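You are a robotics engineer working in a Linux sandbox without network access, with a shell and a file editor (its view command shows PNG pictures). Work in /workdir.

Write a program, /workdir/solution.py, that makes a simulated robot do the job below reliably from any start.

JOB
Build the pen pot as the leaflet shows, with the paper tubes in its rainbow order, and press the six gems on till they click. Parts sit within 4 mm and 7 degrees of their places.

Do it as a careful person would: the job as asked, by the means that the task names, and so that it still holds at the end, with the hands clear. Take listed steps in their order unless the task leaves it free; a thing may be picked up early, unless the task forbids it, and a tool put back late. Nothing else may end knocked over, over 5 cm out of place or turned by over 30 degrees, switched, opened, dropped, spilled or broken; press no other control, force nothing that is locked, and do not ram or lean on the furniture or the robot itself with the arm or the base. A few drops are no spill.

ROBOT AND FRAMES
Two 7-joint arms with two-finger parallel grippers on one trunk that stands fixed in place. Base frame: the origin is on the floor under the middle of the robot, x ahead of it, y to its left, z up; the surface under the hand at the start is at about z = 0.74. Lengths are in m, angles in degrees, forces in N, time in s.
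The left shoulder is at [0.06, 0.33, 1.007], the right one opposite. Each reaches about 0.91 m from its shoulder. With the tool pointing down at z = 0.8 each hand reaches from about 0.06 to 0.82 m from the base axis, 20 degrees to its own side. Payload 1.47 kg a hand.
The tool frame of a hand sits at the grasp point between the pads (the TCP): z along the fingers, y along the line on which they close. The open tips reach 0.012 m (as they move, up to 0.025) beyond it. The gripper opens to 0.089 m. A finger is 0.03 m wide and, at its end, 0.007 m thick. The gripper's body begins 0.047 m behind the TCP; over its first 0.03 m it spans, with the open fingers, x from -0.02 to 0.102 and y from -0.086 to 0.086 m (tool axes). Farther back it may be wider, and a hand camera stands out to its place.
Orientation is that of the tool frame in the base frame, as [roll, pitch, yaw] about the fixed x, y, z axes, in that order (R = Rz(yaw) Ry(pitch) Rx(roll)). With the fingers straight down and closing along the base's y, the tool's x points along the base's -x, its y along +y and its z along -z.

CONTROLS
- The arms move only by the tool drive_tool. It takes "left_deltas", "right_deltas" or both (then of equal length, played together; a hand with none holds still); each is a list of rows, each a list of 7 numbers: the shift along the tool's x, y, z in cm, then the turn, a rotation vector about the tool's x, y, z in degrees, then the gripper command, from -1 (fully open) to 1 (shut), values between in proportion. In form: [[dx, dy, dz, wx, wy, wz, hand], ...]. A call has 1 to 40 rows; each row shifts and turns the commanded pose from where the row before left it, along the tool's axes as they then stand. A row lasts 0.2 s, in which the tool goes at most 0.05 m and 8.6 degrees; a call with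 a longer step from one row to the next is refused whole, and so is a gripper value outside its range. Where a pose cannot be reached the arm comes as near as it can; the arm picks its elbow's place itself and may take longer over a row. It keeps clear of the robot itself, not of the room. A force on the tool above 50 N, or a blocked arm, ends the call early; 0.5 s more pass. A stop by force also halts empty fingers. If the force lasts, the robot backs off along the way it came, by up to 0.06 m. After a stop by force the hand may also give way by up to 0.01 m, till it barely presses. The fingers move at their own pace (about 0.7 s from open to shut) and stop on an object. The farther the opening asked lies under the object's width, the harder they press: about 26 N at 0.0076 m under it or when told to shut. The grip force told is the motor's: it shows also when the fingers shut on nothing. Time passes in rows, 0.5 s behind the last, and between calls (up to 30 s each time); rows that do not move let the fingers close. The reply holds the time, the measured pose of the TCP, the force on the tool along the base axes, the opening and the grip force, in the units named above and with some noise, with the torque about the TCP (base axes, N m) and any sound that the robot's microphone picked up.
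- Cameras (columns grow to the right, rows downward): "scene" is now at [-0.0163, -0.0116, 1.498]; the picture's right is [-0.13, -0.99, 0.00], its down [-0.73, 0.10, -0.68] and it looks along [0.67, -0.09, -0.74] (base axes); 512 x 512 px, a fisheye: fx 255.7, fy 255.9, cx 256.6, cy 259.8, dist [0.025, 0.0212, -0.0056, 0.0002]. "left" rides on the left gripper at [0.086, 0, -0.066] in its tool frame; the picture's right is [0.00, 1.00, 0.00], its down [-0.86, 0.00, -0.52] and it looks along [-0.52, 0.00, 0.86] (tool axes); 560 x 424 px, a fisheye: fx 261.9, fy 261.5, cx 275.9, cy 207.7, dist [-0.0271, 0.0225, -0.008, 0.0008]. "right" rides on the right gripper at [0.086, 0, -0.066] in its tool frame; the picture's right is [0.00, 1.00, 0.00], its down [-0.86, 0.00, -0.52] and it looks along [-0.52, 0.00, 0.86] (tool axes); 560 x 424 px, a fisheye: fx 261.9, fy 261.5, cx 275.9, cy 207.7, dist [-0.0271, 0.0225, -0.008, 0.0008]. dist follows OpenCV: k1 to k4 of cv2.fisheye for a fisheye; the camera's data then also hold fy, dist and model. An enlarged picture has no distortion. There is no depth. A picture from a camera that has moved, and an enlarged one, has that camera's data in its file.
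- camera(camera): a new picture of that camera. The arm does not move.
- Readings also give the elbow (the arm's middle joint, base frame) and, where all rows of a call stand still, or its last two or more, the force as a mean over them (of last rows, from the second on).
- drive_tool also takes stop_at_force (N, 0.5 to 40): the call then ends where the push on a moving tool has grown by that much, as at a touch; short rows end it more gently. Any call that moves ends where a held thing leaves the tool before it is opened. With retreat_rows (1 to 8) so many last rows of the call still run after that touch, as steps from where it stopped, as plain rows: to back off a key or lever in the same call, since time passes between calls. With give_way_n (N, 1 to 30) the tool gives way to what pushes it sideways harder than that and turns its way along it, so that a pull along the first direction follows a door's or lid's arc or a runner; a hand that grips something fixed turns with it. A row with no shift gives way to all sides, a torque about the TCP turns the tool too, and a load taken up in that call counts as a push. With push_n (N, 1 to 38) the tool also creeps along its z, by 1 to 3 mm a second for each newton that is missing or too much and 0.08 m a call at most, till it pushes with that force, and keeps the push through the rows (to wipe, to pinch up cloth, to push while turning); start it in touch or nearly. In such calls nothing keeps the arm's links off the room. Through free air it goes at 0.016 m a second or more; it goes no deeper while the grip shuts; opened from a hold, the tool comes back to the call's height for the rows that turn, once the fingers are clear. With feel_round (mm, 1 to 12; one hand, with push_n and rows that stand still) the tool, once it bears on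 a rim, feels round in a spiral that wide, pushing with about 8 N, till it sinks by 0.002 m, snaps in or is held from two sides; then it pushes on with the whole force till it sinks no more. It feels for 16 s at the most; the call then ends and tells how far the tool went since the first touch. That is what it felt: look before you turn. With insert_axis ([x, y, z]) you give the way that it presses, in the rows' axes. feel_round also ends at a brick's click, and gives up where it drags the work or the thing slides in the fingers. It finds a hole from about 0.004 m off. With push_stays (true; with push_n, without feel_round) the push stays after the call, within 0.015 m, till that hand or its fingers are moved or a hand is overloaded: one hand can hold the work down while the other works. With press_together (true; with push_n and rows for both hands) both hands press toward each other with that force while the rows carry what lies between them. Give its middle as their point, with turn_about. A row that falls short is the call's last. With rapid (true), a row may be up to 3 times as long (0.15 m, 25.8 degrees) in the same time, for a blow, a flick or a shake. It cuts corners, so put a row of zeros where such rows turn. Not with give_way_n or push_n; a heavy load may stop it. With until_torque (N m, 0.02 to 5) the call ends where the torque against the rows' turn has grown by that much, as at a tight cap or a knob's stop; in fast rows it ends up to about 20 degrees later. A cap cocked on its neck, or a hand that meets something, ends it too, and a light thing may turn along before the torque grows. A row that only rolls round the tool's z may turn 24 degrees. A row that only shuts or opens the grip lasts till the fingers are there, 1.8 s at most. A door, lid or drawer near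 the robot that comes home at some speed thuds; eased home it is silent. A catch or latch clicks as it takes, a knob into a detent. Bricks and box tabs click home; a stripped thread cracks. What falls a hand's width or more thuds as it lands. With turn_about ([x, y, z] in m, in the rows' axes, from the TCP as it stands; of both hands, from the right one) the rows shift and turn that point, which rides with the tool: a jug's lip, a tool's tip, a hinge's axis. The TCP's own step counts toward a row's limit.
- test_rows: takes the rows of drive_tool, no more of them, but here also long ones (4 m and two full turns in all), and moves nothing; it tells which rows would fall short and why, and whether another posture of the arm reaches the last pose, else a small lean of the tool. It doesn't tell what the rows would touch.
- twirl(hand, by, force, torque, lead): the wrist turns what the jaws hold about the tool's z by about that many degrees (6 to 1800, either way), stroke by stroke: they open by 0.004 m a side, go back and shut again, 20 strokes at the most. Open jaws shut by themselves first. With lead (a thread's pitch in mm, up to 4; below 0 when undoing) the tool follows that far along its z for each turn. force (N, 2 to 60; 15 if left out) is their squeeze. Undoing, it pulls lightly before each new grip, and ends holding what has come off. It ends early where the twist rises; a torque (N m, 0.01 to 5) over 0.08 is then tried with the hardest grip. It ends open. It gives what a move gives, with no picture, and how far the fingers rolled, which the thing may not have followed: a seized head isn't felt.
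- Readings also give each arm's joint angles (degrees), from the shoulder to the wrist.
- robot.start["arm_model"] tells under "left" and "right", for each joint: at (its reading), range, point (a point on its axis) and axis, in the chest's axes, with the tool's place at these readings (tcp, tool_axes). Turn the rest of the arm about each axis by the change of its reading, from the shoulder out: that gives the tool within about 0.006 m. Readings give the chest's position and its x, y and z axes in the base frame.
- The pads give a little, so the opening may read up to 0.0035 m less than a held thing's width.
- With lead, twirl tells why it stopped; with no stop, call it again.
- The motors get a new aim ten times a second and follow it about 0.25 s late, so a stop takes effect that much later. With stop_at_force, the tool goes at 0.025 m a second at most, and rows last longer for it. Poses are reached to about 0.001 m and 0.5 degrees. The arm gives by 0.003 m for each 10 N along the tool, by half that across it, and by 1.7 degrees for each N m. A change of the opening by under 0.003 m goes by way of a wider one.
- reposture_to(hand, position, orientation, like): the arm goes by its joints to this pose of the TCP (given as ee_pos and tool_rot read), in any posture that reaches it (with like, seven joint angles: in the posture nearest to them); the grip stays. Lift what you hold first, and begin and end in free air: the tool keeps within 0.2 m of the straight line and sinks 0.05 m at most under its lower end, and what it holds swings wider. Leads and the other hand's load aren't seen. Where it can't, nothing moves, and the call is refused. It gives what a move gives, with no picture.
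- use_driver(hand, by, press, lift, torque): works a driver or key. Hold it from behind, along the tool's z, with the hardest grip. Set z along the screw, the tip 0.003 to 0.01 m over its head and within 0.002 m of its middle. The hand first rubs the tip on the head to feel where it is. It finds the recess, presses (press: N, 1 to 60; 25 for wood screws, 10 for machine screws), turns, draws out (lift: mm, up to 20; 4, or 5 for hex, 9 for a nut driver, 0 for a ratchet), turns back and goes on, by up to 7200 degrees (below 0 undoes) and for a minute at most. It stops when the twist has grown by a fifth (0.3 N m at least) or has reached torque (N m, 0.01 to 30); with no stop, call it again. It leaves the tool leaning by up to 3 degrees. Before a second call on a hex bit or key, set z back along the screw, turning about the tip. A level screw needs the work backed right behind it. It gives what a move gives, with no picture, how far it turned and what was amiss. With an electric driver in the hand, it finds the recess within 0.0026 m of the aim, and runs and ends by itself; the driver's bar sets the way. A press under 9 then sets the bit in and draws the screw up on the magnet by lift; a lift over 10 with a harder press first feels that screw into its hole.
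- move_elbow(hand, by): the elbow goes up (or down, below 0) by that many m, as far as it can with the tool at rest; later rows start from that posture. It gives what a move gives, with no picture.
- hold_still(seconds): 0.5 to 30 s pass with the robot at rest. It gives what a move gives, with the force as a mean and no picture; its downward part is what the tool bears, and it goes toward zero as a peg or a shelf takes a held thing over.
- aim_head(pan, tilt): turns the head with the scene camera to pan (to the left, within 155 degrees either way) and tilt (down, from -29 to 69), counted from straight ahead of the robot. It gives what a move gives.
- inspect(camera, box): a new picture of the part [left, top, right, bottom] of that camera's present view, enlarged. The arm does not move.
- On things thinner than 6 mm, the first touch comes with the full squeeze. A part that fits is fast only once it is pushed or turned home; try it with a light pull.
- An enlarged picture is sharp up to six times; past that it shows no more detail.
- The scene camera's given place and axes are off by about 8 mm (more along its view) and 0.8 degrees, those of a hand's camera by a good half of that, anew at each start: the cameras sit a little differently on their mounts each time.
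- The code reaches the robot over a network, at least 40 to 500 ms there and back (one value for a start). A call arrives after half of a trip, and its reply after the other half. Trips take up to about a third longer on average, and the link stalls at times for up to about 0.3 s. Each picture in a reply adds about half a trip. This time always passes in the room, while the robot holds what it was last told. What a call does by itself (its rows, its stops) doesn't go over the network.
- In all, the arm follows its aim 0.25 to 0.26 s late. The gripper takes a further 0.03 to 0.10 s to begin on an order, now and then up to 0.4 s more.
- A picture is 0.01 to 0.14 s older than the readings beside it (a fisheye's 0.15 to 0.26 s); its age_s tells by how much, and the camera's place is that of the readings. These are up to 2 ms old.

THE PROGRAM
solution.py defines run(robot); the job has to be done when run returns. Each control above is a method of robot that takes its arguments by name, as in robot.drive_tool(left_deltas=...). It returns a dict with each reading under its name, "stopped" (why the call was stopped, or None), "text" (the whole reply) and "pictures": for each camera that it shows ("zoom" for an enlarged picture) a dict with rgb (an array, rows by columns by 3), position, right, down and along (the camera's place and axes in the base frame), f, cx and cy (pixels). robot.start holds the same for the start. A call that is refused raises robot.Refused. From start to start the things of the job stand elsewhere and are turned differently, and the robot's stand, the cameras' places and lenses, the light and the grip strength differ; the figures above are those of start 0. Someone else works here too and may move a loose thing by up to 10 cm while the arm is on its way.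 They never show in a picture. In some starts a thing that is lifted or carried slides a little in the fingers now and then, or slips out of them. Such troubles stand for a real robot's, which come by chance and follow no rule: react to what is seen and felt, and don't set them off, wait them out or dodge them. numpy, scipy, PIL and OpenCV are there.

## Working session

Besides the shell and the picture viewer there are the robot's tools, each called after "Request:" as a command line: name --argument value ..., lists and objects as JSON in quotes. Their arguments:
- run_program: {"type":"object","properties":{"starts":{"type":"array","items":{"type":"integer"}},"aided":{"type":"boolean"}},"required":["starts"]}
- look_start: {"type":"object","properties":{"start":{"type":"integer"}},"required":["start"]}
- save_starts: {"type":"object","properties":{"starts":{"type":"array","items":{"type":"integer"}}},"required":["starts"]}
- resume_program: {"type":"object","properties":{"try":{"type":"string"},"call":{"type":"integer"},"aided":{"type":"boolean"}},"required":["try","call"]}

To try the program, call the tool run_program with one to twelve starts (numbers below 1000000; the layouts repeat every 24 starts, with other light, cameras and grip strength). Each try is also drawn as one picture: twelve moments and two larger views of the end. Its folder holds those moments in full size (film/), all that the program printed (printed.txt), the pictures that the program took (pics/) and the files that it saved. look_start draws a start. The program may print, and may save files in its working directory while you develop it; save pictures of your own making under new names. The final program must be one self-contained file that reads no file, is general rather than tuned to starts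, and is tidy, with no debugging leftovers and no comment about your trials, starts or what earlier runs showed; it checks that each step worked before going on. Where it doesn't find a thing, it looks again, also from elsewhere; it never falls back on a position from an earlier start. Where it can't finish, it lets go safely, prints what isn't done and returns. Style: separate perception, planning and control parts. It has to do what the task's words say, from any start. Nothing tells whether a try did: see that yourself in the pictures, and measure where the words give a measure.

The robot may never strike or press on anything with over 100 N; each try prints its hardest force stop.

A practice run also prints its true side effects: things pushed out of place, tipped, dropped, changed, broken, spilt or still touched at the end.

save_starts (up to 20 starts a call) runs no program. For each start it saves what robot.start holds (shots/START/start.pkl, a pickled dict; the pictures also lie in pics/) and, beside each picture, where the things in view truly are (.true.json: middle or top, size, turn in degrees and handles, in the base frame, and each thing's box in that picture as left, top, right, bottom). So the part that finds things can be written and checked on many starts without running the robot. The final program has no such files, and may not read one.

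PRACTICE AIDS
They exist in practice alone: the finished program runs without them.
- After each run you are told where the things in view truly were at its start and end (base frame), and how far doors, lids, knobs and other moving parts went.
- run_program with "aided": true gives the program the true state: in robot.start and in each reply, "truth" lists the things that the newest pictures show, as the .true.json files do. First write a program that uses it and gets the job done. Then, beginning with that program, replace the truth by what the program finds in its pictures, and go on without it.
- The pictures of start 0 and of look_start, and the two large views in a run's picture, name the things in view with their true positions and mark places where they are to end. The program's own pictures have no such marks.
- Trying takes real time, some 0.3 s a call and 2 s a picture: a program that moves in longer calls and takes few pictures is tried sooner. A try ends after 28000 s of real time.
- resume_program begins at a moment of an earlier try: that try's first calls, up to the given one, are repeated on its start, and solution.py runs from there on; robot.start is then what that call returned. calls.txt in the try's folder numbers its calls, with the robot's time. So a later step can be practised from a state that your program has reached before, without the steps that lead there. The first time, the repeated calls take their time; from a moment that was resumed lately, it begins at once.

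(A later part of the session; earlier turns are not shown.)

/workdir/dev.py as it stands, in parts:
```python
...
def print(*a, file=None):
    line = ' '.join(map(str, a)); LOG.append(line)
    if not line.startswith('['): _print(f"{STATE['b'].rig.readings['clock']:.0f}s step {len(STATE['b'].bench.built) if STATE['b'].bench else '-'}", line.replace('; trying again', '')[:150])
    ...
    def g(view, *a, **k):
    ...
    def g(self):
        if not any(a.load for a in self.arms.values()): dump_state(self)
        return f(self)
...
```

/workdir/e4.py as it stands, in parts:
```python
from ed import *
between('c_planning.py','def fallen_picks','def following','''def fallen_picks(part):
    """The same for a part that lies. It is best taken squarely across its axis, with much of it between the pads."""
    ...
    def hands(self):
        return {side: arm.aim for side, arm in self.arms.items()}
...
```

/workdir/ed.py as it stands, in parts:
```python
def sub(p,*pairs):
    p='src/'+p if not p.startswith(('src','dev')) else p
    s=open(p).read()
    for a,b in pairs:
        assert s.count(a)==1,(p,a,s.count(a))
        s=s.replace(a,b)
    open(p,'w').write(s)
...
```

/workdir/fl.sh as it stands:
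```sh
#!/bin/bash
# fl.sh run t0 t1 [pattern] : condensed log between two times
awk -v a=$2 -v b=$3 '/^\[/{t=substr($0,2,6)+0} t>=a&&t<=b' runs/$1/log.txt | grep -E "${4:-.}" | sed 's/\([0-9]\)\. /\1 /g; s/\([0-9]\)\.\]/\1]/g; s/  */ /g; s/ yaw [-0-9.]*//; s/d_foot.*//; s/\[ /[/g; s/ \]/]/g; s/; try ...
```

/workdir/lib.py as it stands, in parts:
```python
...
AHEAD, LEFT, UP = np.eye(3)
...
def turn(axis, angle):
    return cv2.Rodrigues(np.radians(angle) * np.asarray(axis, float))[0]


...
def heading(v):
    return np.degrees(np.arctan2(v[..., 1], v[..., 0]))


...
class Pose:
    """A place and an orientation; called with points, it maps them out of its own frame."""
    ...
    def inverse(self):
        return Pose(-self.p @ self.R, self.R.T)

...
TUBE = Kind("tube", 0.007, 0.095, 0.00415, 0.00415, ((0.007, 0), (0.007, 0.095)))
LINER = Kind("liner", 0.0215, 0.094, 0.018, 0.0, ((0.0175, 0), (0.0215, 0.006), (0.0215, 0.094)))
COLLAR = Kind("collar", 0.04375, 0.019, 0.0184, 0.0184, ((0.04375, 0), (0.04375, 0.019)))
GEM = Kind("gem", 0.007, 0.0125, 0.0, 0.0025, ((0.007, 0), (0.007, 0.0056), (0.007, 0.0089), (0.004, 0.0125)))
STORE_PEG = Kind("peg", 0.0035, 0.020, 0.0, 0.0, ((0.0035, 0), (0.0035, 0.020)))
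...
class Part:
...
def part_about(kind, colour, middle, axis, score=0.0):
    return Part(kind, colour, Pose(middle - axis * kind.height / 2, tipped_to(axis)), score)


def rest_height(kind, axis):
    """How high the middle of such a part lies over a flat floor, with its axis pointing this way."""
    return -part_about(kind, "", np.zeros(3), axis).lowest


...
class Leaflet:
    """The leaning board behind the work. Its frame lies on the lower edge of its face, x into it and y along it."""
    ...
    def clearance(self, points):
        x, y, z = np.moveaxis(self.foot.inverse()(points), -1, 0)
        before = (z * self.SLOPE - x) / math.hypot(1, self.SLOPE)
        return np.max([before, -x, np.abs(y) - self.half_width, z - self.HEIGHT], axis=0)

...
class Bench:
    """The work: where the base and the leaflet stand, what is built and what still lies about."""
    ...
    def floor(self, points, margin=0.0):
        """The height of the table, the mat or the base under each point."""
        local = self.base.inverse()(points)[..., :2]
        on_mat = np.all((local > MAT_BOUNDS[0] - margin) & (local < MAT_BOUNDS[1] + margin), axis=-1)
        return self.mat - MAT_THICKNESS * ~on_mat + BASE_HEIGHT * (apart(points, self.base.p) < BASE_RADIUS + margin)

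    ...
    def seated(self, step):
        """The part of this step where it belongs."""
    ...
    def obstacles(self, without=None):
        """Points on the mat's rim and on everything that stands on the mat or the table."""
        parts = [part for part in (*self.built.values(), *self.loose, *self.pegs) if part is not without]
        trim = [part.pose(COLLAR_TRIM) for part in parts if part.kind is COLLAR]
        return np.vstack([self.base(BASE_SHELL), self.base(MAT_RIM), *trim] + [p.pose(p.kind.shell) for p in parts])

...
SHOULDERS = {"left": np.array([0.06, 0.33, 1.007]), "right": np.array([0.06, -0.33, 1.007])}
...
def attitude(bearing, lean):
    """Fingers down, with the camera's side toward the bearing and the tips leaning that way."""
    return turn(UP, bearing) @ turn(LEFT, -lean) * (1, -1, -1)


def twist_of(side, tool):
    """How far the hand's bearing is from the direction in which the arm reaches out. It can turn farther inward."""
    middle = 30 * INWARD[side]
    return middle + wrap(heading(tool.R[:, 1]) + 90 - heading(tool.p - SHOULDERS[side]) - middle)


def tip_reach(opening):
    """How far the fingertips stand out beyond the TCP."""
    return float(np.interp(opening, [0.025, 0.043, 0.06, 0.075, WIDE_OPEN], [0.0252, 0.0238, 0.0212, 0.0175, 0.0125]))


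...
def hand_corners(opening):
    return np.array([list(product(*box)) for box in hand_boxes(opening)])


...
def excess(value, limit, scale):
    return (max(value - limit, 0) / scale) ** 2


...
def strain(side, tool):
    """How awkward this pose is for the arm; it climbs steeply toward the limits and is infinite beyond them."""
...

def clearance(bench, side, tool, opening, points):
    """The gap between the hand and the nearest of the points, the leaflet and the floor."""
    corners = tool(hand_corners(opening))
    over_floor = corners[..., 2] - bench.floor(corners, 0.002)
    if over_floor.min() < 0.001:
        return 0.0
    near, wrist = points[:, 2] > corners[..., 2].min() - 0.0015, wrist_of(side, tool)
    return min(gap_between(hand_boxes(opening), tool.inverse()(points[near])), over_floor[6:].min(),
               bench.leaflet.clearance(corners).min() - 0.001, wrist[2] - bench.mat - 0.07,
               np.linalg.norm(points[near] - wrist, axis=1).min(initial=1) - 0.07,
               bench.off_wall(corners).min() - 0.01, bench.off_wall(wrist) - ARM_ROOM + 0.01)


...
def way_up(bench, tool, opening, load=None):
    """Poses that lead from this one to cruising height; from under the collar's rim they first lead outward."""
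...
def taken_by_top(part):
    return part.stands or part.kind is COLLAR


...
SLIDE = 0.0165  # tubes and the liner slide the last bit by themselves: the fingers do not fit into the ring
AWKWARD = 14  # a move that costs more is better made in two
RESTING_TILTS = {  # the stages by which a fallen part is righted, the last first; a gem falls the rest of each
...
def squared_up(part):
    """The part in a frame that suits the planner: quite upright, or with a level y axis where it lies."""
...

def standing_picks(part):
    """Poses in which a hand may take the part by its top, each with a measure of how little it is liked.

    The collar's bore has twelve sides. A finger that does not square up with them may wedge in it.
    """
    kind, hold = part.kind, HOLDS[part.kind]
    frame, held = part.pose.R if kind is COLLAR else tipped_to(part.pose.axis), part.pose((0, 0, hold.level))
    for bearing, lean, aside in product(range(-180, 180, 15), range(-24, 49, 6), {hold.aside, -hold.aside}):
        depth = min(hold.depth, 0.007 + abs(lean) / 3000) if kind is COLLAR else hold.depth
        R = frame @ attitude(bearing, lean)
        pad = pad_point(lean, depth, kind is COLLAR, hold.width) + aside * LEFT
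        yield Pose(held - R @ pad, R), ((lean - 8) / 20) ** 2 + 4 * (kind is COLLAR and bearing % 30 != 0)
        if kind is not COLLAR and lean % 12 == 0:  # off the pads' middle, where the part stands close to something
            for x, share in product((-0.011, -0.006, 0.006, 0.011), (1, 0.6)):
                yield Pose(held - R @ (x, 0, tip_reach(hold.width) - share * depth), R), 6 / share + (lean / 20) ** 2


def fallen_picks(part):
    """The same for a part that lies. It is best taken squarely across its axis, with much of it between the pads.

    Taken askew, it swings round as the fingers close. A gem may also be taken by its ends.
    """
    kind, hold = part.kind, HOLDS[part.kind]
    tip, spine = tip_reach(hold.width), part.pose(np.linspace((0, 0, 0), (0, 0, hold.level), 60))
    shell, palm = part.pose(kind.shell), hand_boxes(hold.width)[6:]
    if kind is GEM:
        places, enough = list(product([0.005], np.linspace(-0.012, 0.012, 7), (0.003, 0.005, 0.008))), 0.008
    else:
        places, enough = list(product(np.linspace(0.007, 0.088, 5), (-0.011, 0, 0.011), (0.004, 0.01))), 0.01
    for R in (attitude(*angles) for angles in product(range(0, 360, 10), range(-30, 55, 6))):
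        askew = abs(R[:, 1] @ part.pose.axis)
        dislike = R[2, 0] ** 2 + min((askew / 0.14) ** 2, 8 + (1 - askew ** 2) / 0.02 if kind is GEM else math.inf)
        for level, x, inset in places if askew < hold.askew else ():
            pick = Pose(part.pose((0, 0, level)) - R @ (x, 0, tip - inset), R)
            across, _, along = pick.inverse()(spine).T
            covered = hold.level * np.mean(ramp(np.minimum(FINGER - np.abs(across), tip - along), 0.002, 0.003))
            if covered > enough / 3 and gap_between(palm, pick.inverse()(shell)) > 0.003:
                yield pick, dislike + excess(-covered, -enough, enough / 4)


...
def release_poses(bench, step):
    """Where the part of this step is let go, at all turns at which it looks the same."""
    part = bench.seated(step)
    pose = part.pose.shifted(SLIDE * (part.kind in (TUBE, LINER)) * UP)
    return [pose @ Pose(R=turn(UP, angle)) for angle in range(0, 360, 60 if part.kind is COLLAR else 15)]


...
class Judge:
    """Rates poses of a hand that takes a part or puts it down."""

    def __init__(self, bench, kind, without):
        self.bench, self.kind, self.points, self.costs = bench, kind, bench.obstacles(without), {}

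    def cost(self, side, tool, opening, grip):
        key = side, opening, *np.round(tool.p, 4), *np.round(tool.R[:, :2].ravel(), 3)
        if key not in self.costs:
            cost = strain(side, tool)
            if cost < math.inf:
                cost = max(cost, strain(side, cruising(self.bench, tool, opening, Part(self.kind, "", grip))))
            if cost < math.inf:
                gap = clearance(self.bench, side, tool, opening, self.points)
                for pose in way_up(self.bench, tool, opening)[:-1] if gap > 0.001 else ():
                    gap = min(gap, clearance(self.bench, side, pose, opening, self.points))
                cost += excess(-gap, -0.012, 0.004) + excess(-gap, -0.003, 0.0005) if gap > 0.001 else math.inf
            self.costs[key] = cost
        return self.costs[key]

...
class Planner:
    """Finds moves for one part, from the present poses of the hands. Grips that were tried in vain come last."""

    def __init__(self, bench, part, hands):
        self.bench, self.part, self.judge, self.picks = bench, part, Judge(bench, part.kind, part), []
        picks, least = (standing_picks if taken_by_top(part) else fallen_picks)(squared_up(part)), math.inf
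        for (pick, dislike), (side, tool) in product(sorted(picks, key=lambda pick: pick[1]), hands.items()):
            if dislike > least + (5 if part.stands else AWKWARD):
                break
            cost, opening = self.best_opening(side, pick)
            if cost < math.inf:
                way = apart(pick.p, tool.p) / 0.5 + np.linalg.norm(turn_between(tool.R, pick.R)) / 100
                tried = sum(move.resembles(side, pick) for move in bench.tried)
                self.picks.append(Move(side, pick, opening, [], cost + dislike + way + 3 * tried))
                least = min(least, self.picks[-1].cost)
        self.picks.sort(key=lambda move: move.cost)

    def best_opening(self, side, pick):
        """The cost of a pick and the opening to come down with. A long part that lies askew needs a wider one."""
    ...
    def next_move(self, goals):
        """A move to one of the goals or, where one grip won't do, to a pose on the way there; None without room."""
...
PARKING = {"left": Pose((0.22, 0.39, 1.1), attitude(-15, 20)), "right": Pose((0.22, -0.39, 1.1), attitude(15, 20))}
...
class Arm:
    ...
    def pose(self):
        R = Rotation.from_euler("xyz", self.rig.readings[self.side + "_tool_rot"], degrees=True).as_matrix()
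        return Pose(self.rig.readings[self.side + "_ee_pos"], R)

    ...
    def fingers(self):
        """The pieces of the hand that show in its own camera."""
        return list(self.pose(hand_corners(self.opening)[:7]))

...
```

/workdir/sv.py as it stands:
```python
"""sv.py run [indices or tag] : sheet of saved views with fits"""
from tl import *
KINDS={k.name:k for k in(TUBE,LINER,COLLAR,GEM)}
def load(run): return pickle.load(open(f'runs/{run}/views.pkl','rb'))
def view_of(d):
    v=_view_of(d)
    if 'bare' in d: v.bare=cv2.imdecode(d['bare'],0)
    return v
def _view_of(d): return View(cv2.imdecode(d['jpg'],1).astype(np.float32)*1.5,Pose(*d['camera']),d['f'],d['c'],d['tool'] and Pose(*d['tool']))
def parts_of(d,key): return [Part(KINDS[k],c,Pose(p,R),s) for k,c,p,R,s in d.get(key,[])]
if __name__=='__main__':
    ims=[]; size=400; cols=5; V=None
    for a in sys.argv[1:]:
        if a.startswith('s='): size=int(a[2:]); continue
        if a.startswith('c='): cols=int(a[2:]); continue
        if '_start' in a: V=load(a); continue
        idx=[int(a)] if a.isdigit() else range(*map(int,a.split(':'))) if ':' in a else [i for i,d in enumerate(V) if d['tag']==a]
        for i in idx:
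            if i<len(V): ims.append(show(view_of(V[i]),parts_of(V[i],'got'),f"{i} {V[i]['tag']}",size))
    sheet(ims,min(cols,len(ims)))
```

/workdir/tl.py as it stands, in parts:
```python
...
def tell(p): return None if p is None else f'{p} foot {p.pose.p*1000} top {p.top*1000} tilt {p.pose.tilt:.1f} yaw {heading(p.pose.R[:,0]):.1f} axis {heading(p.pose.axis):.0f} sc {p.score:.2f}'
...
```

```bash
cd /workdir; ./fl.sh 034_start152 0 60 "notice|calib|STEP" | cut -c1-260; ./fl.sh 034_start152 480 1180 "STEP|took|plan|again|>>|fallen|notice|sight" | cut -c1-210 | head -120
```

```text
[8.2 #7] v0 notice 20 
[18.1 #9] v1 notice 20 
[484 #234] v58 notice 9 
[484 #234] plan 0.0s picks 262 left cost 0.1 tool tilt 6 twist -28 direct
[487 #236] v59 sight purple tube foot[539 315 747] top[539 315 842] tilt 0.3 sc 0.94 d_top[-0.2 -0.7 0] 
[493 #238] took left twist -29 lean 6 open 0.0139 direct
[497 #239] >> ['heard: thud', ' 15 (left hand): the held thing left the tool; the commanded ']
the purple tube slipped out of the fingers
[517 #254] v62 notice 9 NEW purple tube[443 -3.6]L:0.77 GONE purple tube[476 -10.5]:0.54
[517 #254] STEP 11 purple tube foot[410 -37.2 754] top[477 30 754] tilt 90.0 sc 0.77
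[524 #256] v63 notice 9 NEW purple tube[430 -10]:0.76 GONE purple tube[443 -3.6]L:0.77
[524 #256] plan 0.0s picks 489 right cost 0.1 tool tilt 6 twist 4 direct
[528 #258] v64 sight None 
[532 #260] v65 notice 9 
[547 #266] v68 fallen x3 purple tube foot[398 -36.8 774] top[466 29.8 774] tilt 89.7 sc 0.86 d_top[35.4 36.5 -67.9] 
[547 #266] plan 10.5s picks 1532 right cost 1.9 tool tilt 6 twist 9 to tilts [90]
[585 #271] took right twist 9 lean -6 open 0.0137 ASIDE
[598 #277] >> [' 14 (right hand): touch
[601 #279] STEP 11 purple tube foot[386 -229 755] top[468 -181 755] tilt 90.0 sc 0.86
[605 #282] v71 notice 9 NEW purple tube[422 -209]:0.77 GONE purple tube[427 -205]L:0.86
[605 #282] plan 0.0s picks 405 right cost 0.5 tool tilt 0 twist -3 direct
[609 #284] v72 sight None 
[613 #286] v73 notice 9 NEW purple tube[427 -206]L:0.79 GONE purple tube[422 -209]:0.77
[629 #292] v76 fallen x3 purple tube foot[468 -181 754] top[386 -228 754] tilt 90.0 sc 0.93 d_top[-82.2 -45.6 -0] 
[629 #292] plan 2.9s picks 1716 right cost 4.9 tool tilt 30 twist 10 to tilts [0, 180]
[659 #298] took right twist 10 lean -30 open 0.0133 ASIDE
[674 #304] >> [' 14 (right hand): touch
[677 #307] v78 sight purple tube foot[465 -104 747] top[465 -105 842] tilt 0.2 sc 0.98 d_top[-0.5 0.3 -1.2] 
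[677 #307] STEP 11 purple tube foot[465 -104 747] top[465 -105 842] tilt 0.2 sc 0.98
[684 #310] v79 notice 9 
[684 #310] plan 0.0s picks 461 right cost 0.2 tool tilt 12 twist 31 direct
[688 #312] v80 sight purple tube foot[465 -105 747] top[464 -105 842] tilt 0.0 sc 0.94 d_top[0.6 0.3 0] 
[693 #314] took right twist 31 lean 12 open 0.0135 direct
[717 #327] STEP 12 liner foot[433 292 747] top[433 292 841] tilt 0.0 sc 0.88
[727 #332] v84 notice 8 NEW liner[442 290]:0.88 GONE liner[433 292]:0.88
[727 #332] plan 0.0s picks 291 left cost 0.3 tool tilt 0 twist -9 direct
[731 #334] v85 sight liner foot[438 292 747] top[438 292 841] tilt 0.0 sc 0.92 d_top[-3.4 1.6 -0] 
[737 #336] took left twist -9 lean -0 open 0.042 direct
[759 #348] STEP 13 collar foot[391 -12 747] top[391 -12 766] tilt 0.0 sc 0.57
[764 #350] v89 notice 7 
[764 #350] plan 0.0s picks 663 left cost 1.6 tool tilt 0 twist -17 direct
[769 #352] v90 sight collar foot[391 -8.9 747] top[391 -8.9 766] tilt 0.0 sc 0.74 d_top[-0.2 1.2 -0] 
[769 #352] plan 0.1s picks 710 left cost 1.8 tool tilt 0 twist -10 direct
[776 #355] v91 sight collar foot[392 -8.9 747] top[392 -8.9 766] tilt 0.0 sc 0.74 d_top[0.2 -0 -0] 
[781 #357] took left twist -9 lean 0 open 0.0324 direct
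[798 #368] STEP 14 gem foot[491 -263 747] top[491 -263 759] tilt 0.0 sc 1.00
[821 #374] v95 notice 6 
[821 #374] plan 0.0s picks 290 right cost 0.5 tool tilt 0 twist 6 direct
[825 #376] v96 sight gem foot[490 -264 747] top[490 -264 759] tilt 0.0 sc 0.97 d_top[-0.4 -0 0] 
[832 #379] took right twist 7 lean 0 open 0.0142 direct
[845 #385] >> ['heard: snap', ' 12 (right hand): touch
[850 #389] STEP 15 gem foot[645 -27.1 747] top[645 -27.1 759] tilt 0.0 sc 0.66
[862 #392] v100 notice 4 GONE gem[699 -195]:0.35
[862 #392] plan 0.0s picks 149 right cost 0.3 tool tilt 6 twist 18 direct
[868 #395] v101 sight gem foot[643 -26.2 747] top[643 -26.2 759] tilt 0.0 sc 0.93 d_top[-0.2 -0.4 0] 
[875 #398] took right twist 17 lean 6 open 0.0145 direct
[887 #404] >> ['heard: snap', ' 14 (right hand): touch
[892 #408] STEP 16 gem foot[578 -176 747] top[578 -176 759] tilt 0.0 sc 1.00
[902 #410] v105 notice 4 NEW gem[697 -192]:0.14 
[902 #410] plan 0.0s picks 299 right cost 0.9 tool tilt 6 twist -1 direct
[906 #412] v106 sight gem foot[578 -177 747] top[578 -177 759] tilt 0.0 sc 0.95 d_top[0.1 0.4 0] 
[913 #415] took right twist -1 lean 6 open 0.0144 direct
[932 #424] >> ['heard: snap', ' 15 (right hand): touch
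[942 #431] STEP 17 gem foot[459 -277 747] top[459 -277 759] tilt 0.0 sc 0.79
[952 #433] v110 notice 3 
[952 #433] plan 0.0s picks 294 right cost 1.4 tool tilt 0 twist 22 direct
[957 #435] v111 sight gem foot[458 -277 747] top[458 -277 759] tilt 0.0 sc 0.87 d_top[-0.3 -0.6 0] 
[964 #438] took right twist 22 lean -0 open 0.0143 direct
[981 #446] >> ['heard: snap', ' 15 (right hand): touch
[986 #450] STEP 18 gem foot[523 -46.3 747] top[523 -46.3 759] tilt 0.0 sc 0.94
[1002 #455] v115 notice 2 
[1002 #455] plan 0.0s picks 56 left cost 3.1 tool tilt 18 twist -51 direct
[1008 #458] v116 sight gem foot[524 -45.3 747] top[524 -45.3 759] tilt 0.0 sc 0.95 d_top[-0.5 1.3 -0] 
[1016 #462] took left twist -51 lean -18 open 0.0141 direct
[1035 #471] >> ['heard: snap', ' 12 (left hand): touch
[1040 #475] STEP 19 gem foot[697 -192 739] top[697 -192 751] tilt 0.0 sc 0.14
[1052 #480] v120 notice 0 GONE gem[697 -192]:0.14
[1052 #480] plan 0.1s picks 4 left cost 12.1 tool tilt 48 twist 40 to tilts [0]
[1066 #485] v121 sight None 
[1070 #487] v122 notice 0 
[1091 #497] v125 fallen x3 gem foot[706 -191 752] top[700 -194 741] tilt 144 sc 0.86 d_top[3.1 -1.9 -10] 
[1091 #497] plan 0.0s picks 0 None
there is no room to take the gem
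[1121 #511] v127 notice 1 NEW gem[699 -195]:0.32 GONE gem[703 -193]L:0.86
[1121 #511] STEP 19 gem foot[699 -195 739] top[699 -195 751] tilt 0.0 sc 0.32
[1129 #513] v128 notice 0 GONE gem[699 -195]:0.32
[1129 #513] plan 0.1s picks 1 left cost 14.1 tool tilt 48 twist 40 to tilts [0]
[1142 #518] v129 sight None 
[1155 #523] v130 notice 0 
[1167 #529] v133 fallen x3 gem foot[706 -191 752] top[699 -194 742] tilt 145 sc 0.92 d_top[0.8 1.7 -9.6] 
[1167 #529] plan 0.0s picks 0 None
there is no room to take the gem
```

View /workdir/runs/034_start152/film.png

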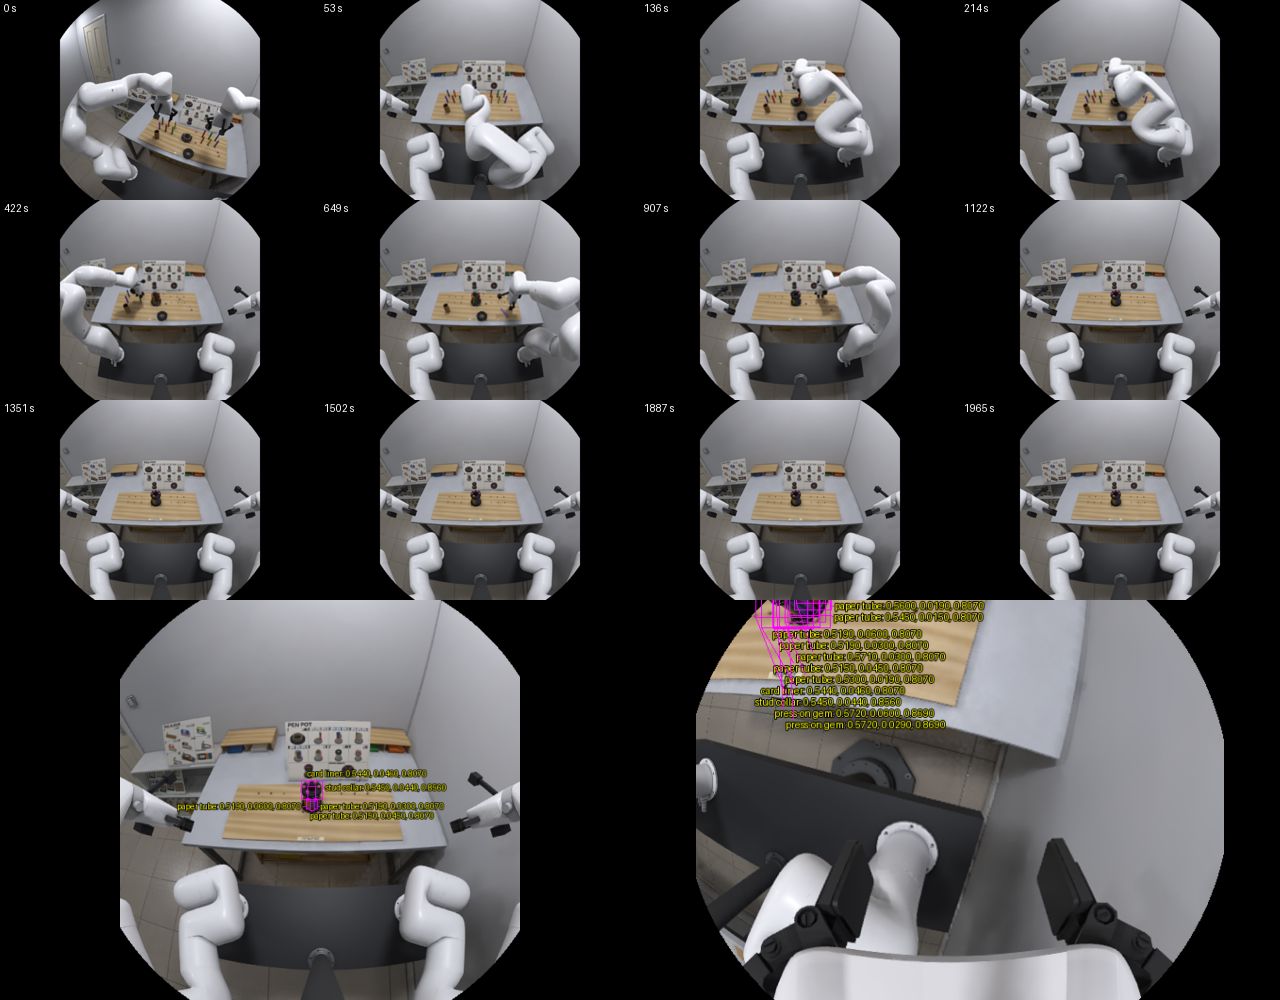

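```bash
cd /workdir && grep -n "gem\[\(69\|70\|6[5-8]\)" runs/034_start152/log.txt | cut -c1-230 | head -20; python - <<'E'
import pickle,numpy as np
for r in ('034_start152','033_start128','032_start104'):
    S=pickle.load(open(f'runs/{r}/states.pkl','rb')); d=S[min(S)]
    print(r,[ (p[2][:2]*1000).round().tolist()+[round(p[4],2)] for p in d['loose'] if p[0]=='gem'], (d['leaf'][0]*1000).round(), d['leaf'][2])
E
python sv.py 034_start152 120 121 123 124 125 s=330 c=5
```

```text
034_start152 [[456.0, -280.0, np.float64(0.73)], [489.0, -266.0, np.float64(0.69)], [524.0, -47.0, np.float64(0.67)], [645.0, -27.0, np.float64(0.63)], [700.0, -199.0, np.float64(0.13)], [577.0, -184.0, np.float64(0.05)]] [710. -38. 745.] 0.22611608181282639
033_start128 [[459.0, -276.0, np.float64(0.77)], [490.0, -263.0, np.float64(0.76)], [525.0, -46.0, np.float64(0.69)], [645.0, -26.0, np.float64(0.67)], [699.0, -195.0, np.float64(0.17)], [578.0, -181.0, np.float64(0.07)]] [709. -35. 747.] 0.22308652046684813
032_start104 [[460.0, -275.0, np.float64(0.67)], [491.0, -262.0, np.float64(0.65)], [526.0, -45.0, np.float64(0.61)], [643.0, -26.0, np.float64(0.58)], [697.0, -194.0, np.float64(0.13)]] [706. -35. 746.] 0.2231177551291576
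```

View /workdir/v/b.png

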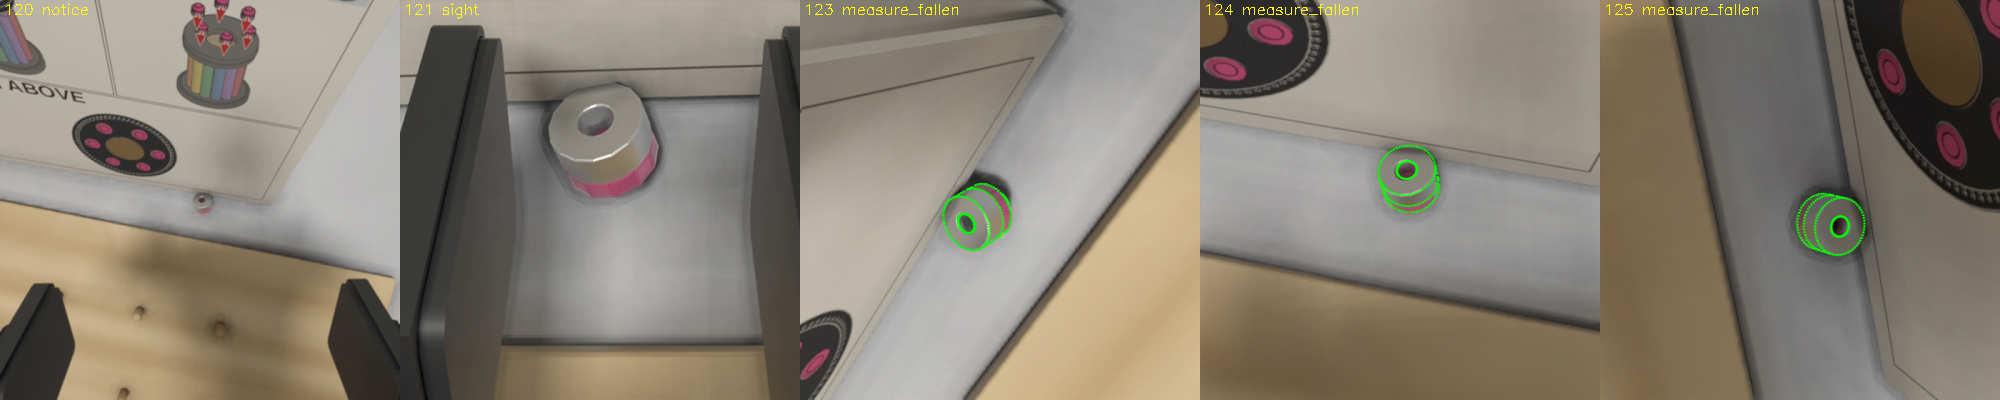

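```bash
cd /workdir && for r in 033_start128 032_start104 031_start80; do grep -A1 "fallen x. gem foot\[70" runs/$r/log.txt | cut -c1-170; done; cat > q5.py <<'E'
from tl import *
import pickle
for r in ('034_start152','033_start128','032_start104','031_start80'):
    S=pickle.load(open(f'runs/{r}/states.pkl','rb'))
    out=[]
    for n,d in S.items():
        L=Pose(*d['leaf'][:2]); g=L.inverse()(np.array([.703,-.193,.746]))
        out.append(f"{n}:{g[0]*1000:.1f},{L.p[2]*1000:.1f},{heading(L.R[:,0]):.1f}")
    print(r,(d['base'][0]*1000).round(1),' '.join(out[::2]))
E
python q5.py; sed -n 409,424p src/b_perception.py; cat tl.py
```

```text
034_start152 [544.9  45.  747.4] 32:-12.1,745.4,1.9 68:-6.8,745.4,2.0 105:-7.5,745.4,2.1 136:-7.0,745.4,2.1 180:-9.6,745.4,1.9 215:-9.4,745.4,1.9 239:-9.4,745.4,1.9 279:-9.4,745.4,1.9 327:-9.4,745.4,1.9 368:-9.4,745.4,1.9 408:-8.6,745.4,2.1 450:-7.0,745.4,2.0 497:-8.1,745.4,2.1 529:-8.0,745.4,2.1 561:-7.6,745.4,2.2 593:-7.9,745.4,2.1 626:-8.0,745.4,2.1 658:-8.2,745.4,2.2 690:-8.0,745.4,2.1 723:-8.2,745.4,2.1 755:-7.8,745.4,2.1 787:-7.9,745.4,2.1 819:-7.9,745.4,2.1 850:-7.9,745.4,2.1
033_start128 [545.1  44.9 748.6] 30:-10.7,746.6,1.7 68:-7.3,746.6,1.7 99:-7.1,746.6,1.6 134:-7.0,746.6,1.6 175:-7.2,746.6,1.6 213:-7.4,746.6,1.5 254:-7.4,746.6,1.5 290:-7.4,746.6,1.5 325:-7.1,746.6,1.6 368:-7.1,746.6,1.6 417:-7.5,746.6,1.6
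032_start104 [545.   45.  748.2] 31:-8.3,746.2,1.9 60:-7.2,746.2,1.5 90:-7.3,746.2,1.4 124:-7.4,746.2,1.5 161:-6.4,746.2,1.5 190:-6.0,746.2,1.5 223:-6.0,746.2,1.5 259:-6.0,746.2,1.5 299:-7.1,746.2,1.5 339:-7.6,746.2,1.6 383:-7.8,746.2,1.7
031_start80 [545.1  45.2 748.4] 31:-13.4,746.4,3.3 65:-7.0,746.4,1.6 108:-7.7,746.4,1.7 150:-8.0,746.4,1.8 190:-8.1,746.4,1.7 225:-8.3,746.4,1.8 264:-8.3,746.4,1.8 360:-8.3,746.4,1.8 403:-7.9,746.4,1.7 456:-7.9,746.4,1.7 497:-8.8,746.4,1.9 550:-8.2,746.4,1.8 601:-8.1,746.4,1.8 656:-8.4,746.4,1.9 711:-8.1,746.4,1.9 764:-8.2,746.4,1.8 817:-7.9,746.4,1.9 869:-8.7,746.4,1.8 921:-8.3,746.4,1.8 972:-8.1,746.4,1.7 1025:-8.3,746.4,1.8 1078:-8.3,746.4,1.8
    x = robust_fit(lambda x: misfit(x) / 0.0005, x, 0.1, 6)
    fitted, middle, angle = unpack(x)
    return fitted, Pose(middle, turn(UP, angle)), np.median(np.abs(misfit(x)))


def measure_leaflet(view, leaflet):
    """The leaflet with its foot on the edge of the cream patch, where the view shows enough of that."""
    grid = leaflet.foot(np.moveaxis(np.mgrid[-0.015:0.015:0.0005, -0.2:0.2:0.004, :1], 0, -1)[:, :, 0])
    cream = cv2.blur(sample(view.share("cream"), view.project(grid)), (1, 5))
    steps = (cream[5:] - cream[:-5]) * view.shows(view.project(grid)).all(axis=0)
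    edge = grid[steps.argmax(axis=0) + 2, np.arange(grid.shape[1])][steps.max(axis=0) > 0.6]
    if len(edge) < 15:
        return leaflet
    spread = np.array([0.005, 0, 0, 0, 0, 1])
    x = robust_fit(lambda x: leaflet.foot.nudged(x * spread).inverse()(edge)[:, 0] / 0.001, np.zeros(6), 0.2)
    return replace(leaflet, foot=leaflet.foot.nudged(x * spread))
from lib import *
import pickle,time,sys
np.set_printoptions(precision=1,suppress=True,linewidth=170)
def asview(z,g=1): return View(z['rgb'].astype(np.float32)*np.float32(g),Pose(z['position'],np.stack([z['right'],z['down'],z['along']],1)),z['f'],(z['cx'],z['cy']),Pose(z['tcp'],z['R']) if 'tcp' in z else None)
def show(v,parts,tag='',size=400,crop=False):
    im=(255*(v.rgb.clip(0,255)/255)**.8).astype(np.uint8)[:,:,::-1].copy(); k=size/max(im.shape[:2])
    im=cv2.resize(im,None,fx=k,fy=k,interpolation=cv2.INTER_AREA if k<1 else cv2.INTER_CUBIC)
    for p in parts:
        if p is None: continue
        pts=outline(v,p)[0]
        if p.kind is COLLAR: pts=np.vstack([pts,STUD_GLINTS])
        for q in v.project(p.pose(pts)): cv2.circle(im,tuple(np.round(((q+.5)*k-.5)*16).astype(int).clip(-30000,30000)),8,(0,255,0),-1,cv2.LINE_AA,4)
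    out=np.zeros((size,size,3),np.uint8); out[:im.shape[0],:im.shape[1]]=im[:size,:size]
    cv2.putText(out,str(tag),(3,14),0,.5,(0,255,255),1); return out
def sheet(ims,cols,name='v/b.png'):
    while len(ims)%cols: ims.append(ims[0]*0)
    cv2.imwrite(name,np.vstack([np.hstack(ims[i:i+cols]) for i in range(0,len(ims),cols)]))
def tell(p): return None if p is None else f'{p} foot {p.pose.p*1000} top {p.top*1000} tilt {p.pose.tilt:.1f} yaw {heading(p.pose.R[:,0]):.1f} axis {heading(p.pose.axis):.0f} sc {p.score:.2f}'
def scatter(x,y,c,title,size=430):
    im=np.full((size,size,3),255,np.uint8); n=lambda v:(v-v.min())/(np.ptp(v)+1e-9)
    col=cv2.applyColorMap((n(c)*255).astype(np.uint8)[:,None],cv2.COLORMAP_JET)[:,0]
    for a,b,k in zip(n(x),n(y),col): cv2.circle(im,(int(10+a*(size-20)),int(size-10-b*(size-55))),2,tuple(map(int,k)),-1)
    cv2.putText(im,title,(3,14),0,.45,(0,0,0)); cv2.putText(im,f'x {x.min():.3g}..{x.max():.3g} y {y.min():.3g}..{y.max():.3g} c {c.min():.3g}..{c.max():.3g}',(3,32),0,.42,(0,0,0)); return im
```

```bash
cd /workdir && for r in 033_start128 032_start104 031_start80; do echo $r; grep -n -A14 "STEP.*gem foot\[ *\(69\|70\)" runs/$r/log.txt | grep -E "STEP|fallen|plan|took|again" | sed 's/  */ /g' | cut -c1-150 | head -12; done; ./fl.sh 034_start152 1080 1900 "fallen" | cut -c1-110; cat cov.py | head -40
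```

```text
033_start128
205:[ 660.1 #393] STEP 19 gem foot[ 697.6 -193.1 740.6] top[ 697.6 -193.1 753.1] tilt 0.0 yaw 0.0 sc 0.15
207-[ 669.6 #398] plan 0.0s picks 0 None
208-[ 682.4 #405] v103 measure_fallen x3 gem foot[ 706.3 -191.4 752.3] top[ 699.7 -194.4 742.1] tilt 144.5 yaw -124.3 sc 0.93 d_top[ -5.9 -2.9 -11. ] 
209-[ 682.4 #405] plan 0.7s picks 1 right cost 28.4 tool tilt 6 twist 168 to tilts [75, 90, 100]
210-[ 700.1 #409] took right twist 168 lean -6 open 0.014 ASIDE
214-[ 714.8 #417] STEP 19 gem foot[ 465.9 -111.5 756. ] top[462.7 -99.6 753.8] tilt 100.2 yaw -74.7 sc 0.89
216-[ 719.5 #420] plan 0.7s picks 403 right cost 4.6 tool tilt 12 twist -14 direct
219-[ 741.8 #431] v110 measure_fallen x3 gem foot[ 465.6 -112.8 755.5] top[ 462.7 -100.7 755.5] tilt 89.8 yaw 13.4 sc 0.88 d_top[-1.2 4.1 -5.6] d_foot
032_start104
192:[ 719.9 #360] STEP 19 gem foot[ 697.9 -193.2 740.2] top[ 697.9 -193.2 752.7] tilt 0.0 yaw 0.0 sc 0.17
194-[ 730.5 #365] plan 0.0s picks 0 None
195-[ 744.2 #372] v103 measure_fallen x3 gem foot[ 706.4 -191.1 752.1] top[ 700. -194.4 741.9] tilt 144.8 yaw -113.6 sc 0.93 d_top[ -6. -3.4 -10.8] d_
196-[ 744.2 #372] plan 0.7s picks 3 right cost 18.3 tool tilt 0 twist 168 to tilts [75, 90, 100]
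197-[ 766.0 #377] took right twist 168 lean 0 open 0.0145 ASIDE
201-[ 780.3 #383] STEP 19 gem foot[ 467.1 -111.3 755.4] top[463.9 -99.4 753.2] tilt 100.3 yaw -74.5 sc 0.93
203-[ 785.6 #386] plan 0.8s picks 404 right cost 5.0 tool tilt 0 twist 16 direct
206-[ 812.3 #398] v110 measure_fallen x3 gem foot[ 466.9 -114.9 755.7] top[ 464.2 -102.7 755.7] tilt 90.1 yaw 12.4 sc 0.87 d_top[-1.1 4.9 -5. ] d_foot
031_start80
233:[ 750.0 #487] STEP 19 gem foot[ 702.1 -188.5 740.4] top[ 702.1 -188.5 752.9] tilt 0.0 yaw 0.0 sc 0.33
235-[ 755.5 #489] plan 0.0s picks 0 None
236-[ 768.5 #497] v122 measure_fallen x3 None 
237-the gem is not where it was seen; trying again
249:[ 825.0 #542] STEP 19 gem foot[ 700.3 -195.8 740.4] top[ 700.3 -195.8 752.9] tilt 0.0 yaw 0.0 sc 0.26
251-[ 828.2 #544] plan 0.0s picks 0 None
252-[ 839.3 #550] v137 measure_fallen x3 None 
253-the gem is not where it was seen; trying again
266:[ 893.0 #593] STEP 19 gem foot[ 701.2 -196.1 740.4] top[ 701.2 -196.1 752.9] tilt 0.0 yaw 0.0 sc 0.26
268-[ 895.9 #595] plan 0.0s picks 0 None
269-[ 907.2 #601] v152 measure_fallen x3 None 
270-the gem is not where it was seen; trying again
[1091 #497] v125 fallen x3 gem foot[706 -191 752] top[700 -194 741] tilt 144 sc 0.86 d_top[3.1 -1.9 -10] 
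[1167 #529] v133 fallen x3 gem foot[706 -191 752] top[699 -194 742] tilt 145 sc 0.92 d_top[0.8 1.7 -9.6] 
[1243 #561] v141 fallen x3 gem foot[706 -191 752] top[699 -194 741] tilt 145 sc 0.90 d_top[0.6 1.7 -10.1] 
[1320 #593] v149 fallen x3 gem foot[706 -191 752] top[699 -194 742] tilt 144 sc 0.89 d_top[0.6 1.6 -9.8] 
[1398 #626] v157 fallen x3 gem foot[706 -191 752] top[699 -194 742] tilt 145 sc 0.90 d_top[0.7 1.7 -9.5] 
[1474 #658] v165 fallen x3 gem foot[706 -191 752] top[699 -194 742] tilt 145 sc 0.89 d_top[0.9 1.5 -9.8] 
[1549 #690] v173 fallen x3 gem foot[706 -191 752] top[699 -194 742] tilt 145 sc 0.90 d_top[0.6 1.8 -9.7] 
[1626 #723] v181 fallen x3 gem foot[706 -191 752] top[699 -194 742] tilt 145 sc 0.91 d_top[0.8 1.8 -9.6] 
[1704 #755] v189 fallen x3 gem foot[706 -190 752] top[699 -194 742] tilt 143 sc 0.93 d_top[0.5 1.8 -9.2] 
[1781 #787] v197 fallen x3 gem foot[706 -191 752] top[700 -194 742] tilt 145 sc 0.90 d_top[0.8 1.7 -9.9] 
[1858 #819] v205 fallen x3 gem foot[706 -191 752] top[700 -194 741] tilt 145 sc 0.92 d_top[0.8 1.5 -9.9] 
"""cov.py kind tilt heading bx by gap : map of the cheapest pick"""
import sys,importlib,os
L=importlib.import_module(os.environ.get('LIB','lib')); globals().update({k:v for k,v in vars(L).items() if not k.startswith('__')})
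import time
kind={'gem':GEM,'tube':TUBE}[sys.argv[1]]; tilt,hd,bx,by,gap=map(float,sys.argv[2:7]); b=np.array([bx,by,.748])
B=Bench(Pose(b),Leaflet(Pose(b+[.13+gap/1000,0,-.002]),.23))
for s in range(14 if kind is GEM else 11): B.built[s]=B.seated(s)
B.pegs=[Part(STORE_PEG,'',Pose(b+[x,y*s,0])) for x in (-.005,.065) for y in (.14,.205,.27) for s in (1,-1)]
xs=np.array(eval(os.environ.get('XS','[160,150,140,120,100,80,60,40,0,-40,-60,-80,-100]')))/1000; ys=np.array(eval(os.environ.get('YS','[200,110,85,60,30,0,-30,-60,-85,-110,-200]')))/1000
t0=time.time(); n=0; print('     '+''.join(f'{y*1000:5.0f}' for y in ys))
for x in xs:
    row=''
    for y in ys:
        ax=turn(UP,hd)@turn(LEFT,tilt)@UP; m=b+[x,y,0]; m[2]=B.floor(m)+rest_height(kind,ax); p=part_about(kind,'pink',m,ax,1); B.loose=[p]
        if apart(p.pose(kind.shell),b).min()<.05 or B.leaflet.clearance(p.hull).min()<0: row+='    #'; continue
        P=Planner(B,p,dict(PARKING)); n+=1; row+=f'{P.picks[0].cost:4.0f}{P.picks[0].side[0]}' if P.picks else '    .'
    print(f'{x*1000:5.0f}'+row,flush=True)
print(f'{(time.time()-t0)/n:.2f}s each')
```

```bash
cd /workdir && cat > q6.py <<'E'
from tl import *
import lib
def up(t): return t and Part({k.name: k for k in (TUBE, LINER, COLLAR, GEM, STORE_PEG)}[t[0]], t[1], Pose(t[2], t[3]), t[4])
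def bench_of(run,n):
    S=pickle.load(open(f'runs/{run}/states.pkl','rb')); d=S[max(k for k in S if k<=n)]
    B=Bench(Pose(*d['base']),Leaflet(Pose(*d['leaf'][:2]),d['leaf'][2])); B.built={s:up(p) for s,p in d['built'].items()}; B.loose=[up(p) for p in d['loose']]; B.pegs=[up(p) for p in d['pegs']]; return B
def got(run,i): return up(pickle.load(open(f'runs/{run}/views.pkl','rb'))[i]['got'][0])
if __name__=='__main__':
    B=bench_of('034_start152',529); g=got('034_start152',133); B.loose=[g]; print(tell(g), B.leaflet.foot.inverse()(g.middle)*1000, B.base.inverse()(g.middle)*1000)
    t=time.time(); P=Planner(B,g,dict(PARKING)); print(len(P.picks),time.time()-t)
    part=squared_up(g); tip=tip_reach(.014); pts=B.obstacles(g); res=[]
    for bearing,lean in product(range(0,360,5),range(-30,55,3)):
        R=attitude(bearing,lean)
        if abs(R[:,1]@part.pose.axis)>.45: continue
        for x,inset in product(np.linspace(-.014,.014,29),(.003,.005)):
            pick=Pose(part.pose((0,0,.005))-R@(x,0,tip-inset),R)
            if B.leaflet.clearance(pick(hand_corners(.02))).min()<-.001: continue
            for side in SHOULDERS:
                s=strain(side,pick)
                if s<1e3:
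                    c=clearance(B,side,pick,.02,pts)
                    if c>0: res.append((round(c*1000,1),side,bearing,lean,round(x*1000),inset,round(s,1),round(abs(R[:,1]@part.pose.axis),2)))
    res.sort(reverse=True); print(len(res)); [print(*r) for r in res[:25]]
E
python q6.py
```

```text
gem foot [ 706.4 -191.1  752.5] top [ 699.9 -194.2  742.2] tilt 145.1 yaw -130.8 axis -154 sc 0.92 [  -7.8 -154.5    2. ] [ 156.9 -238.5   -0. ]
0 4.9360082149505615
18
1.2 right 180 -9 -11 0.003 2.8 0.25
1.0 right 180 -6 -11 0.005 2.8 0.25
0.8 right 180 3 -10 0.005 2.8 0.25
0.7 right 180 3 -10 0.003 2.8 0.25
0.5 right 180 0 -10 0.005 2.8 0.25
0.5 right 180 0 -10 0.003 2.8 0.25
0.4 right 180 -3 -10 0.003 2.8 0.25
0.4 right 180 -6 -10 0.003 2.8 0.25
0.4 right 180 -9 -10 0.003 2.8 0.25
0.4 left 0 54 -8 0.003 2.9 0.25
0.3 right 180 -3 -10 0.005 2.8 0.25
0.3 left 0 54 -9 0.003 2.9 0.25
0.2 right 185 -9 -10 0.003 3.0 0.2
0.2 left 5 54 -8 0.003 8.2 0.2
0.2 left 0 54 -10 0.003 2.8 0.25
0.1 right 180 -6 -10 0.005 2.8 0.25
0.1 left 5 54 -9 0.003 8.7 0.2
0.0 left 0 54 -11 0.003 2.8 0.25
```

```bash
cd /workdir && python - <<'E'
from ed import *
sub('c_planning.py',
('''def clearance(bench, side, tool, opening, points):
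    """The gap between the hand and the nearest of the points, the leaflet and the floor."""
    corners = tool(hand_corners(opening))
    over_floor = corners[..., 2] - bench.floor(corners, 0.002)
''','''def clearance(bench, side, tool, opening, points, margin=0.0):
    """The gap between the hand and the nearest of the points, the leaflet and the floor."""
    corners = tool(hand_corners(opening))
    over_floor = corners[..., 2] - bench.floor(corners, 2 * margin)
'''),
('bench.leaflet.clearance(corners).min() - 0.001, wrist[2]','bench.leaflet.clearance(corners).min() - margin, wrist[2]'),
('def standing_picks(part):','def standing_picks(part, finely):'),
('''            for x, share in product((-0.011, -0.006, 0.006, 0.011), (1, 0.6)):''','''            for x, share in product(FINE_STEPS if finely else (-0.011, -0.006, 0.006, 0.011), (1, 0.6)):'''),
('''        if kind is not COLLAR and lean % 12 == 0:  # off the pads' middle, where the part stands close to something
''','''        if kind is not COLLAR and (finely or lean % 12 == 0):  # off the pads' middle, for a part close to something
'''),
('def fallen_picks(part):','def fallen_picks(part, finely):'),
('''        places, enough = list(product([0.005], np.linspace(-0.012, 0.012, 7), (0.003, 0.005, 0.008))), 0.008
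''','''        places, enough = list(product([0.005], FINE_STEPS[::1 if finely else 3], (0.003, 0.005, 0.008))), 0.008
'''),
('''AWKWARD = 14 ''','''FINE_STEPS = np.linspace(-0.012, 0.012, 19)  # across the pads
AWKWARD = 14 '''),
('''    def __init__(self, bench, kind, without):
        self.bench, self.kind, self.points, self.costs = bench, kind, bench.obstacles(without), {}
''','''    def __init__(self, bench, kind, without, margin=0.001):
        self.bench, self.kind, self.margin, self.points, self.costs = bench, kind, margin, bench.obstacles(without), {}
'''),
('''                gap = clearance(self.bench, side, tool, opening, self.points)
                for pose in way_up(self.bench, tool, opening)[:-1] if gap > 0.001 else ():
                    gap = min(gap, clearance(self.bench, side, pose, opening, self.points))
                cost += excess(-gap, -0.012, 0.004) + excess(-gap, -0.003, 0.0005) if gap > 0.001 else math.inf
''','''                gap = clearance(self.bench, side, tool, opening, self.points, self.margin)
                for pose in way_up(self.bench, tool, opening)[:-1] if gap > self.margin else ():
                    gap = min(gap, clearance(self.bench, side, pose, opening, self.points, self.margin))
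                cost += excess(-gap, -0.012, 0.004) + excess(-gap, -0.003, 0.0005) if gap > self.margin else math.inf
'''),
('''    """Finds moves for one part, from the present poses of the hands. Grips that were tried in vain come last."""

    def __init__(self, bench, part, hands):
        self.bench, self.part, self.judge, self.picks = bench, part, Judge(bench, part.kind, part), []
        picks, least = (standing_picks if taken_by_top(part) else fallen_picks)(squared_up(part)), math.inf
''','''    """Finds moves for one part, from the present poses of the hands. Grips that were tried in vain come last.

    For a part in a tight place, it can search more finely and do without a margin round the fingers.
    """

    def __init__(self, bench, part, hands, tight=False):
        self.bench, self.part, self.picks = bench, part, []
        self.judge = Judge(bench, part.kind, part, 0.0 if tight else 0.001)
        picks, least = (standing_picks if taken_by_top(part) else fallen_picks)(squared_up(part), tight), math.inf
'''))
E
./build.sh dev.py; cat > q7.py <<'E'
from q6 import *
B=bench_of('034_start152',529); g=got('034_start152',133); B.loose=[g]
t=time.time(); P=Planner(B,g,dict(PARKING),True); print(len(P.picks),time.time()-t)
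for m in P.picks[:8]: print(m.side,round(m.cost,1),m.opening,round(180-m.pick.tilt),round(twist_of(m.side,m.pick)),(m.pick.inverse()(g.middle)*1000), round(clearance(B,m.side,m.pick,m.opening,B.obstacles(g))*1000,1))
m=P.next_move(release_poses(B,19)); print(m and (m.side,m.cost,len(m.goals)),time.time()-t)
E
python q7.py; cat > cov2.py <<'E'
"""gems in the strip between mat and leaflet"""
from lib import *
import time,sys
bx,by,y=map(float,sys.argv[1:4]); b=np.array([bx,by,.748])
for gap in (30,34,40):
  B=Bench(Pose(b),Leaflet(Pose(b+[.13+gap/1000,0,-.002]),.23))
  for s in range(14): B.built[s]=B.seated(s)
  B.pegs=[Part(STORE_PEG,'',Pose(b+[x,v*s,0])) for x in (-.005,.065) for v in (.14,.205,.27) for s in (1,-1)]
  for tilt,hd in ((0,0),(90,90),(90,0),(145,180)):
    row=''
    for x in (.1385,.13+gap/2000,.13+gap/1000-.0075):
        ax=turn(UP,hd)@turn(LEFT,tilt)@UP; m=b+[x,y,0]; m[2]=B.floor(m)+rest_height(GEM,ax); p=part_about(GEM,'pink',m,ax,1); B.loose=[p]
        P=Planner(B,p,dict(PARKING)); t=''
        if not P.picks: P=Planner(B,p,dict(PARKING),True); t='t'
        row+=f' {P.picks[0].cost:4.0f}{P.picks[0].side[0]}{t:1}' if P.picks else '     . '
    print(gap,tilt,hd,row,flush=True)
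E
(timeout 550 python cov2.py .545 .045 -.2 > o1.txt & timeout 550 python cov2.py .695 -.005 .15 > o2.txt; wait); paste o1.txt o2.txt
```

```text
20 20.959285497665405
right 21.0 0.028 0 168 [-10.   -0.3  18.2] 1.8
right 21.1 0.028 0 168 [-10.   -0.3  21.2] 1.8
right 23.0 0.028 0 168 [-10.   -0.3  23.2] 1.8
right 23.6 0.028 6 168 [-9.9 -0.3 21.2] 1.6
right 23.7 0.028 6 168 [-9.9 -0.3 23.2] 1.8
left 24.4 0.028 54 40 [-9.2  0.3 22.3] 1.5
left 26.6 0.028 54 40 [-10.5   0.3  22.3] 1.3
left 29.5 0.028 54 40 [-11.9   0.3  22.3] 1.2
('right', np.float64(22.37882012666678), 75) 21.57392954826355
30 0 0    20l    11l    38lt	30 0 0    24l    27lt     . 
30 90 90    16l    18l    37lt	30 90 90    20l    42lt     . 
30 90 0    13l    13l    19lt	30 90 0    14l    20lt     . 
30 145 180     8l    10l    24lt	30 145 180    12l    18lt     . 
34 0 0    20l     9l    24rt	34 0 0    24l    18l      . 
34 90 90    16l    17l    26rt	34 90 90    15l    21lt     . 
34 90 0    12l    12l    18rt	34 90 0    11l    29l      . 
34 145 180     7l     7l    21rt	34 145 180     7l    16l      . 
40 0 0    15r     7l    18r 	40 0 0    24l    11l      . 
40 90 90    16l    14l    18r 	40 90 90    15l    19l      . 
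40 90 0    12r     9l    10r 	40 90 0    11l    16l      . 
40 145 180     7l     5l    13r 	40 145 180     7l     9l      . 
```

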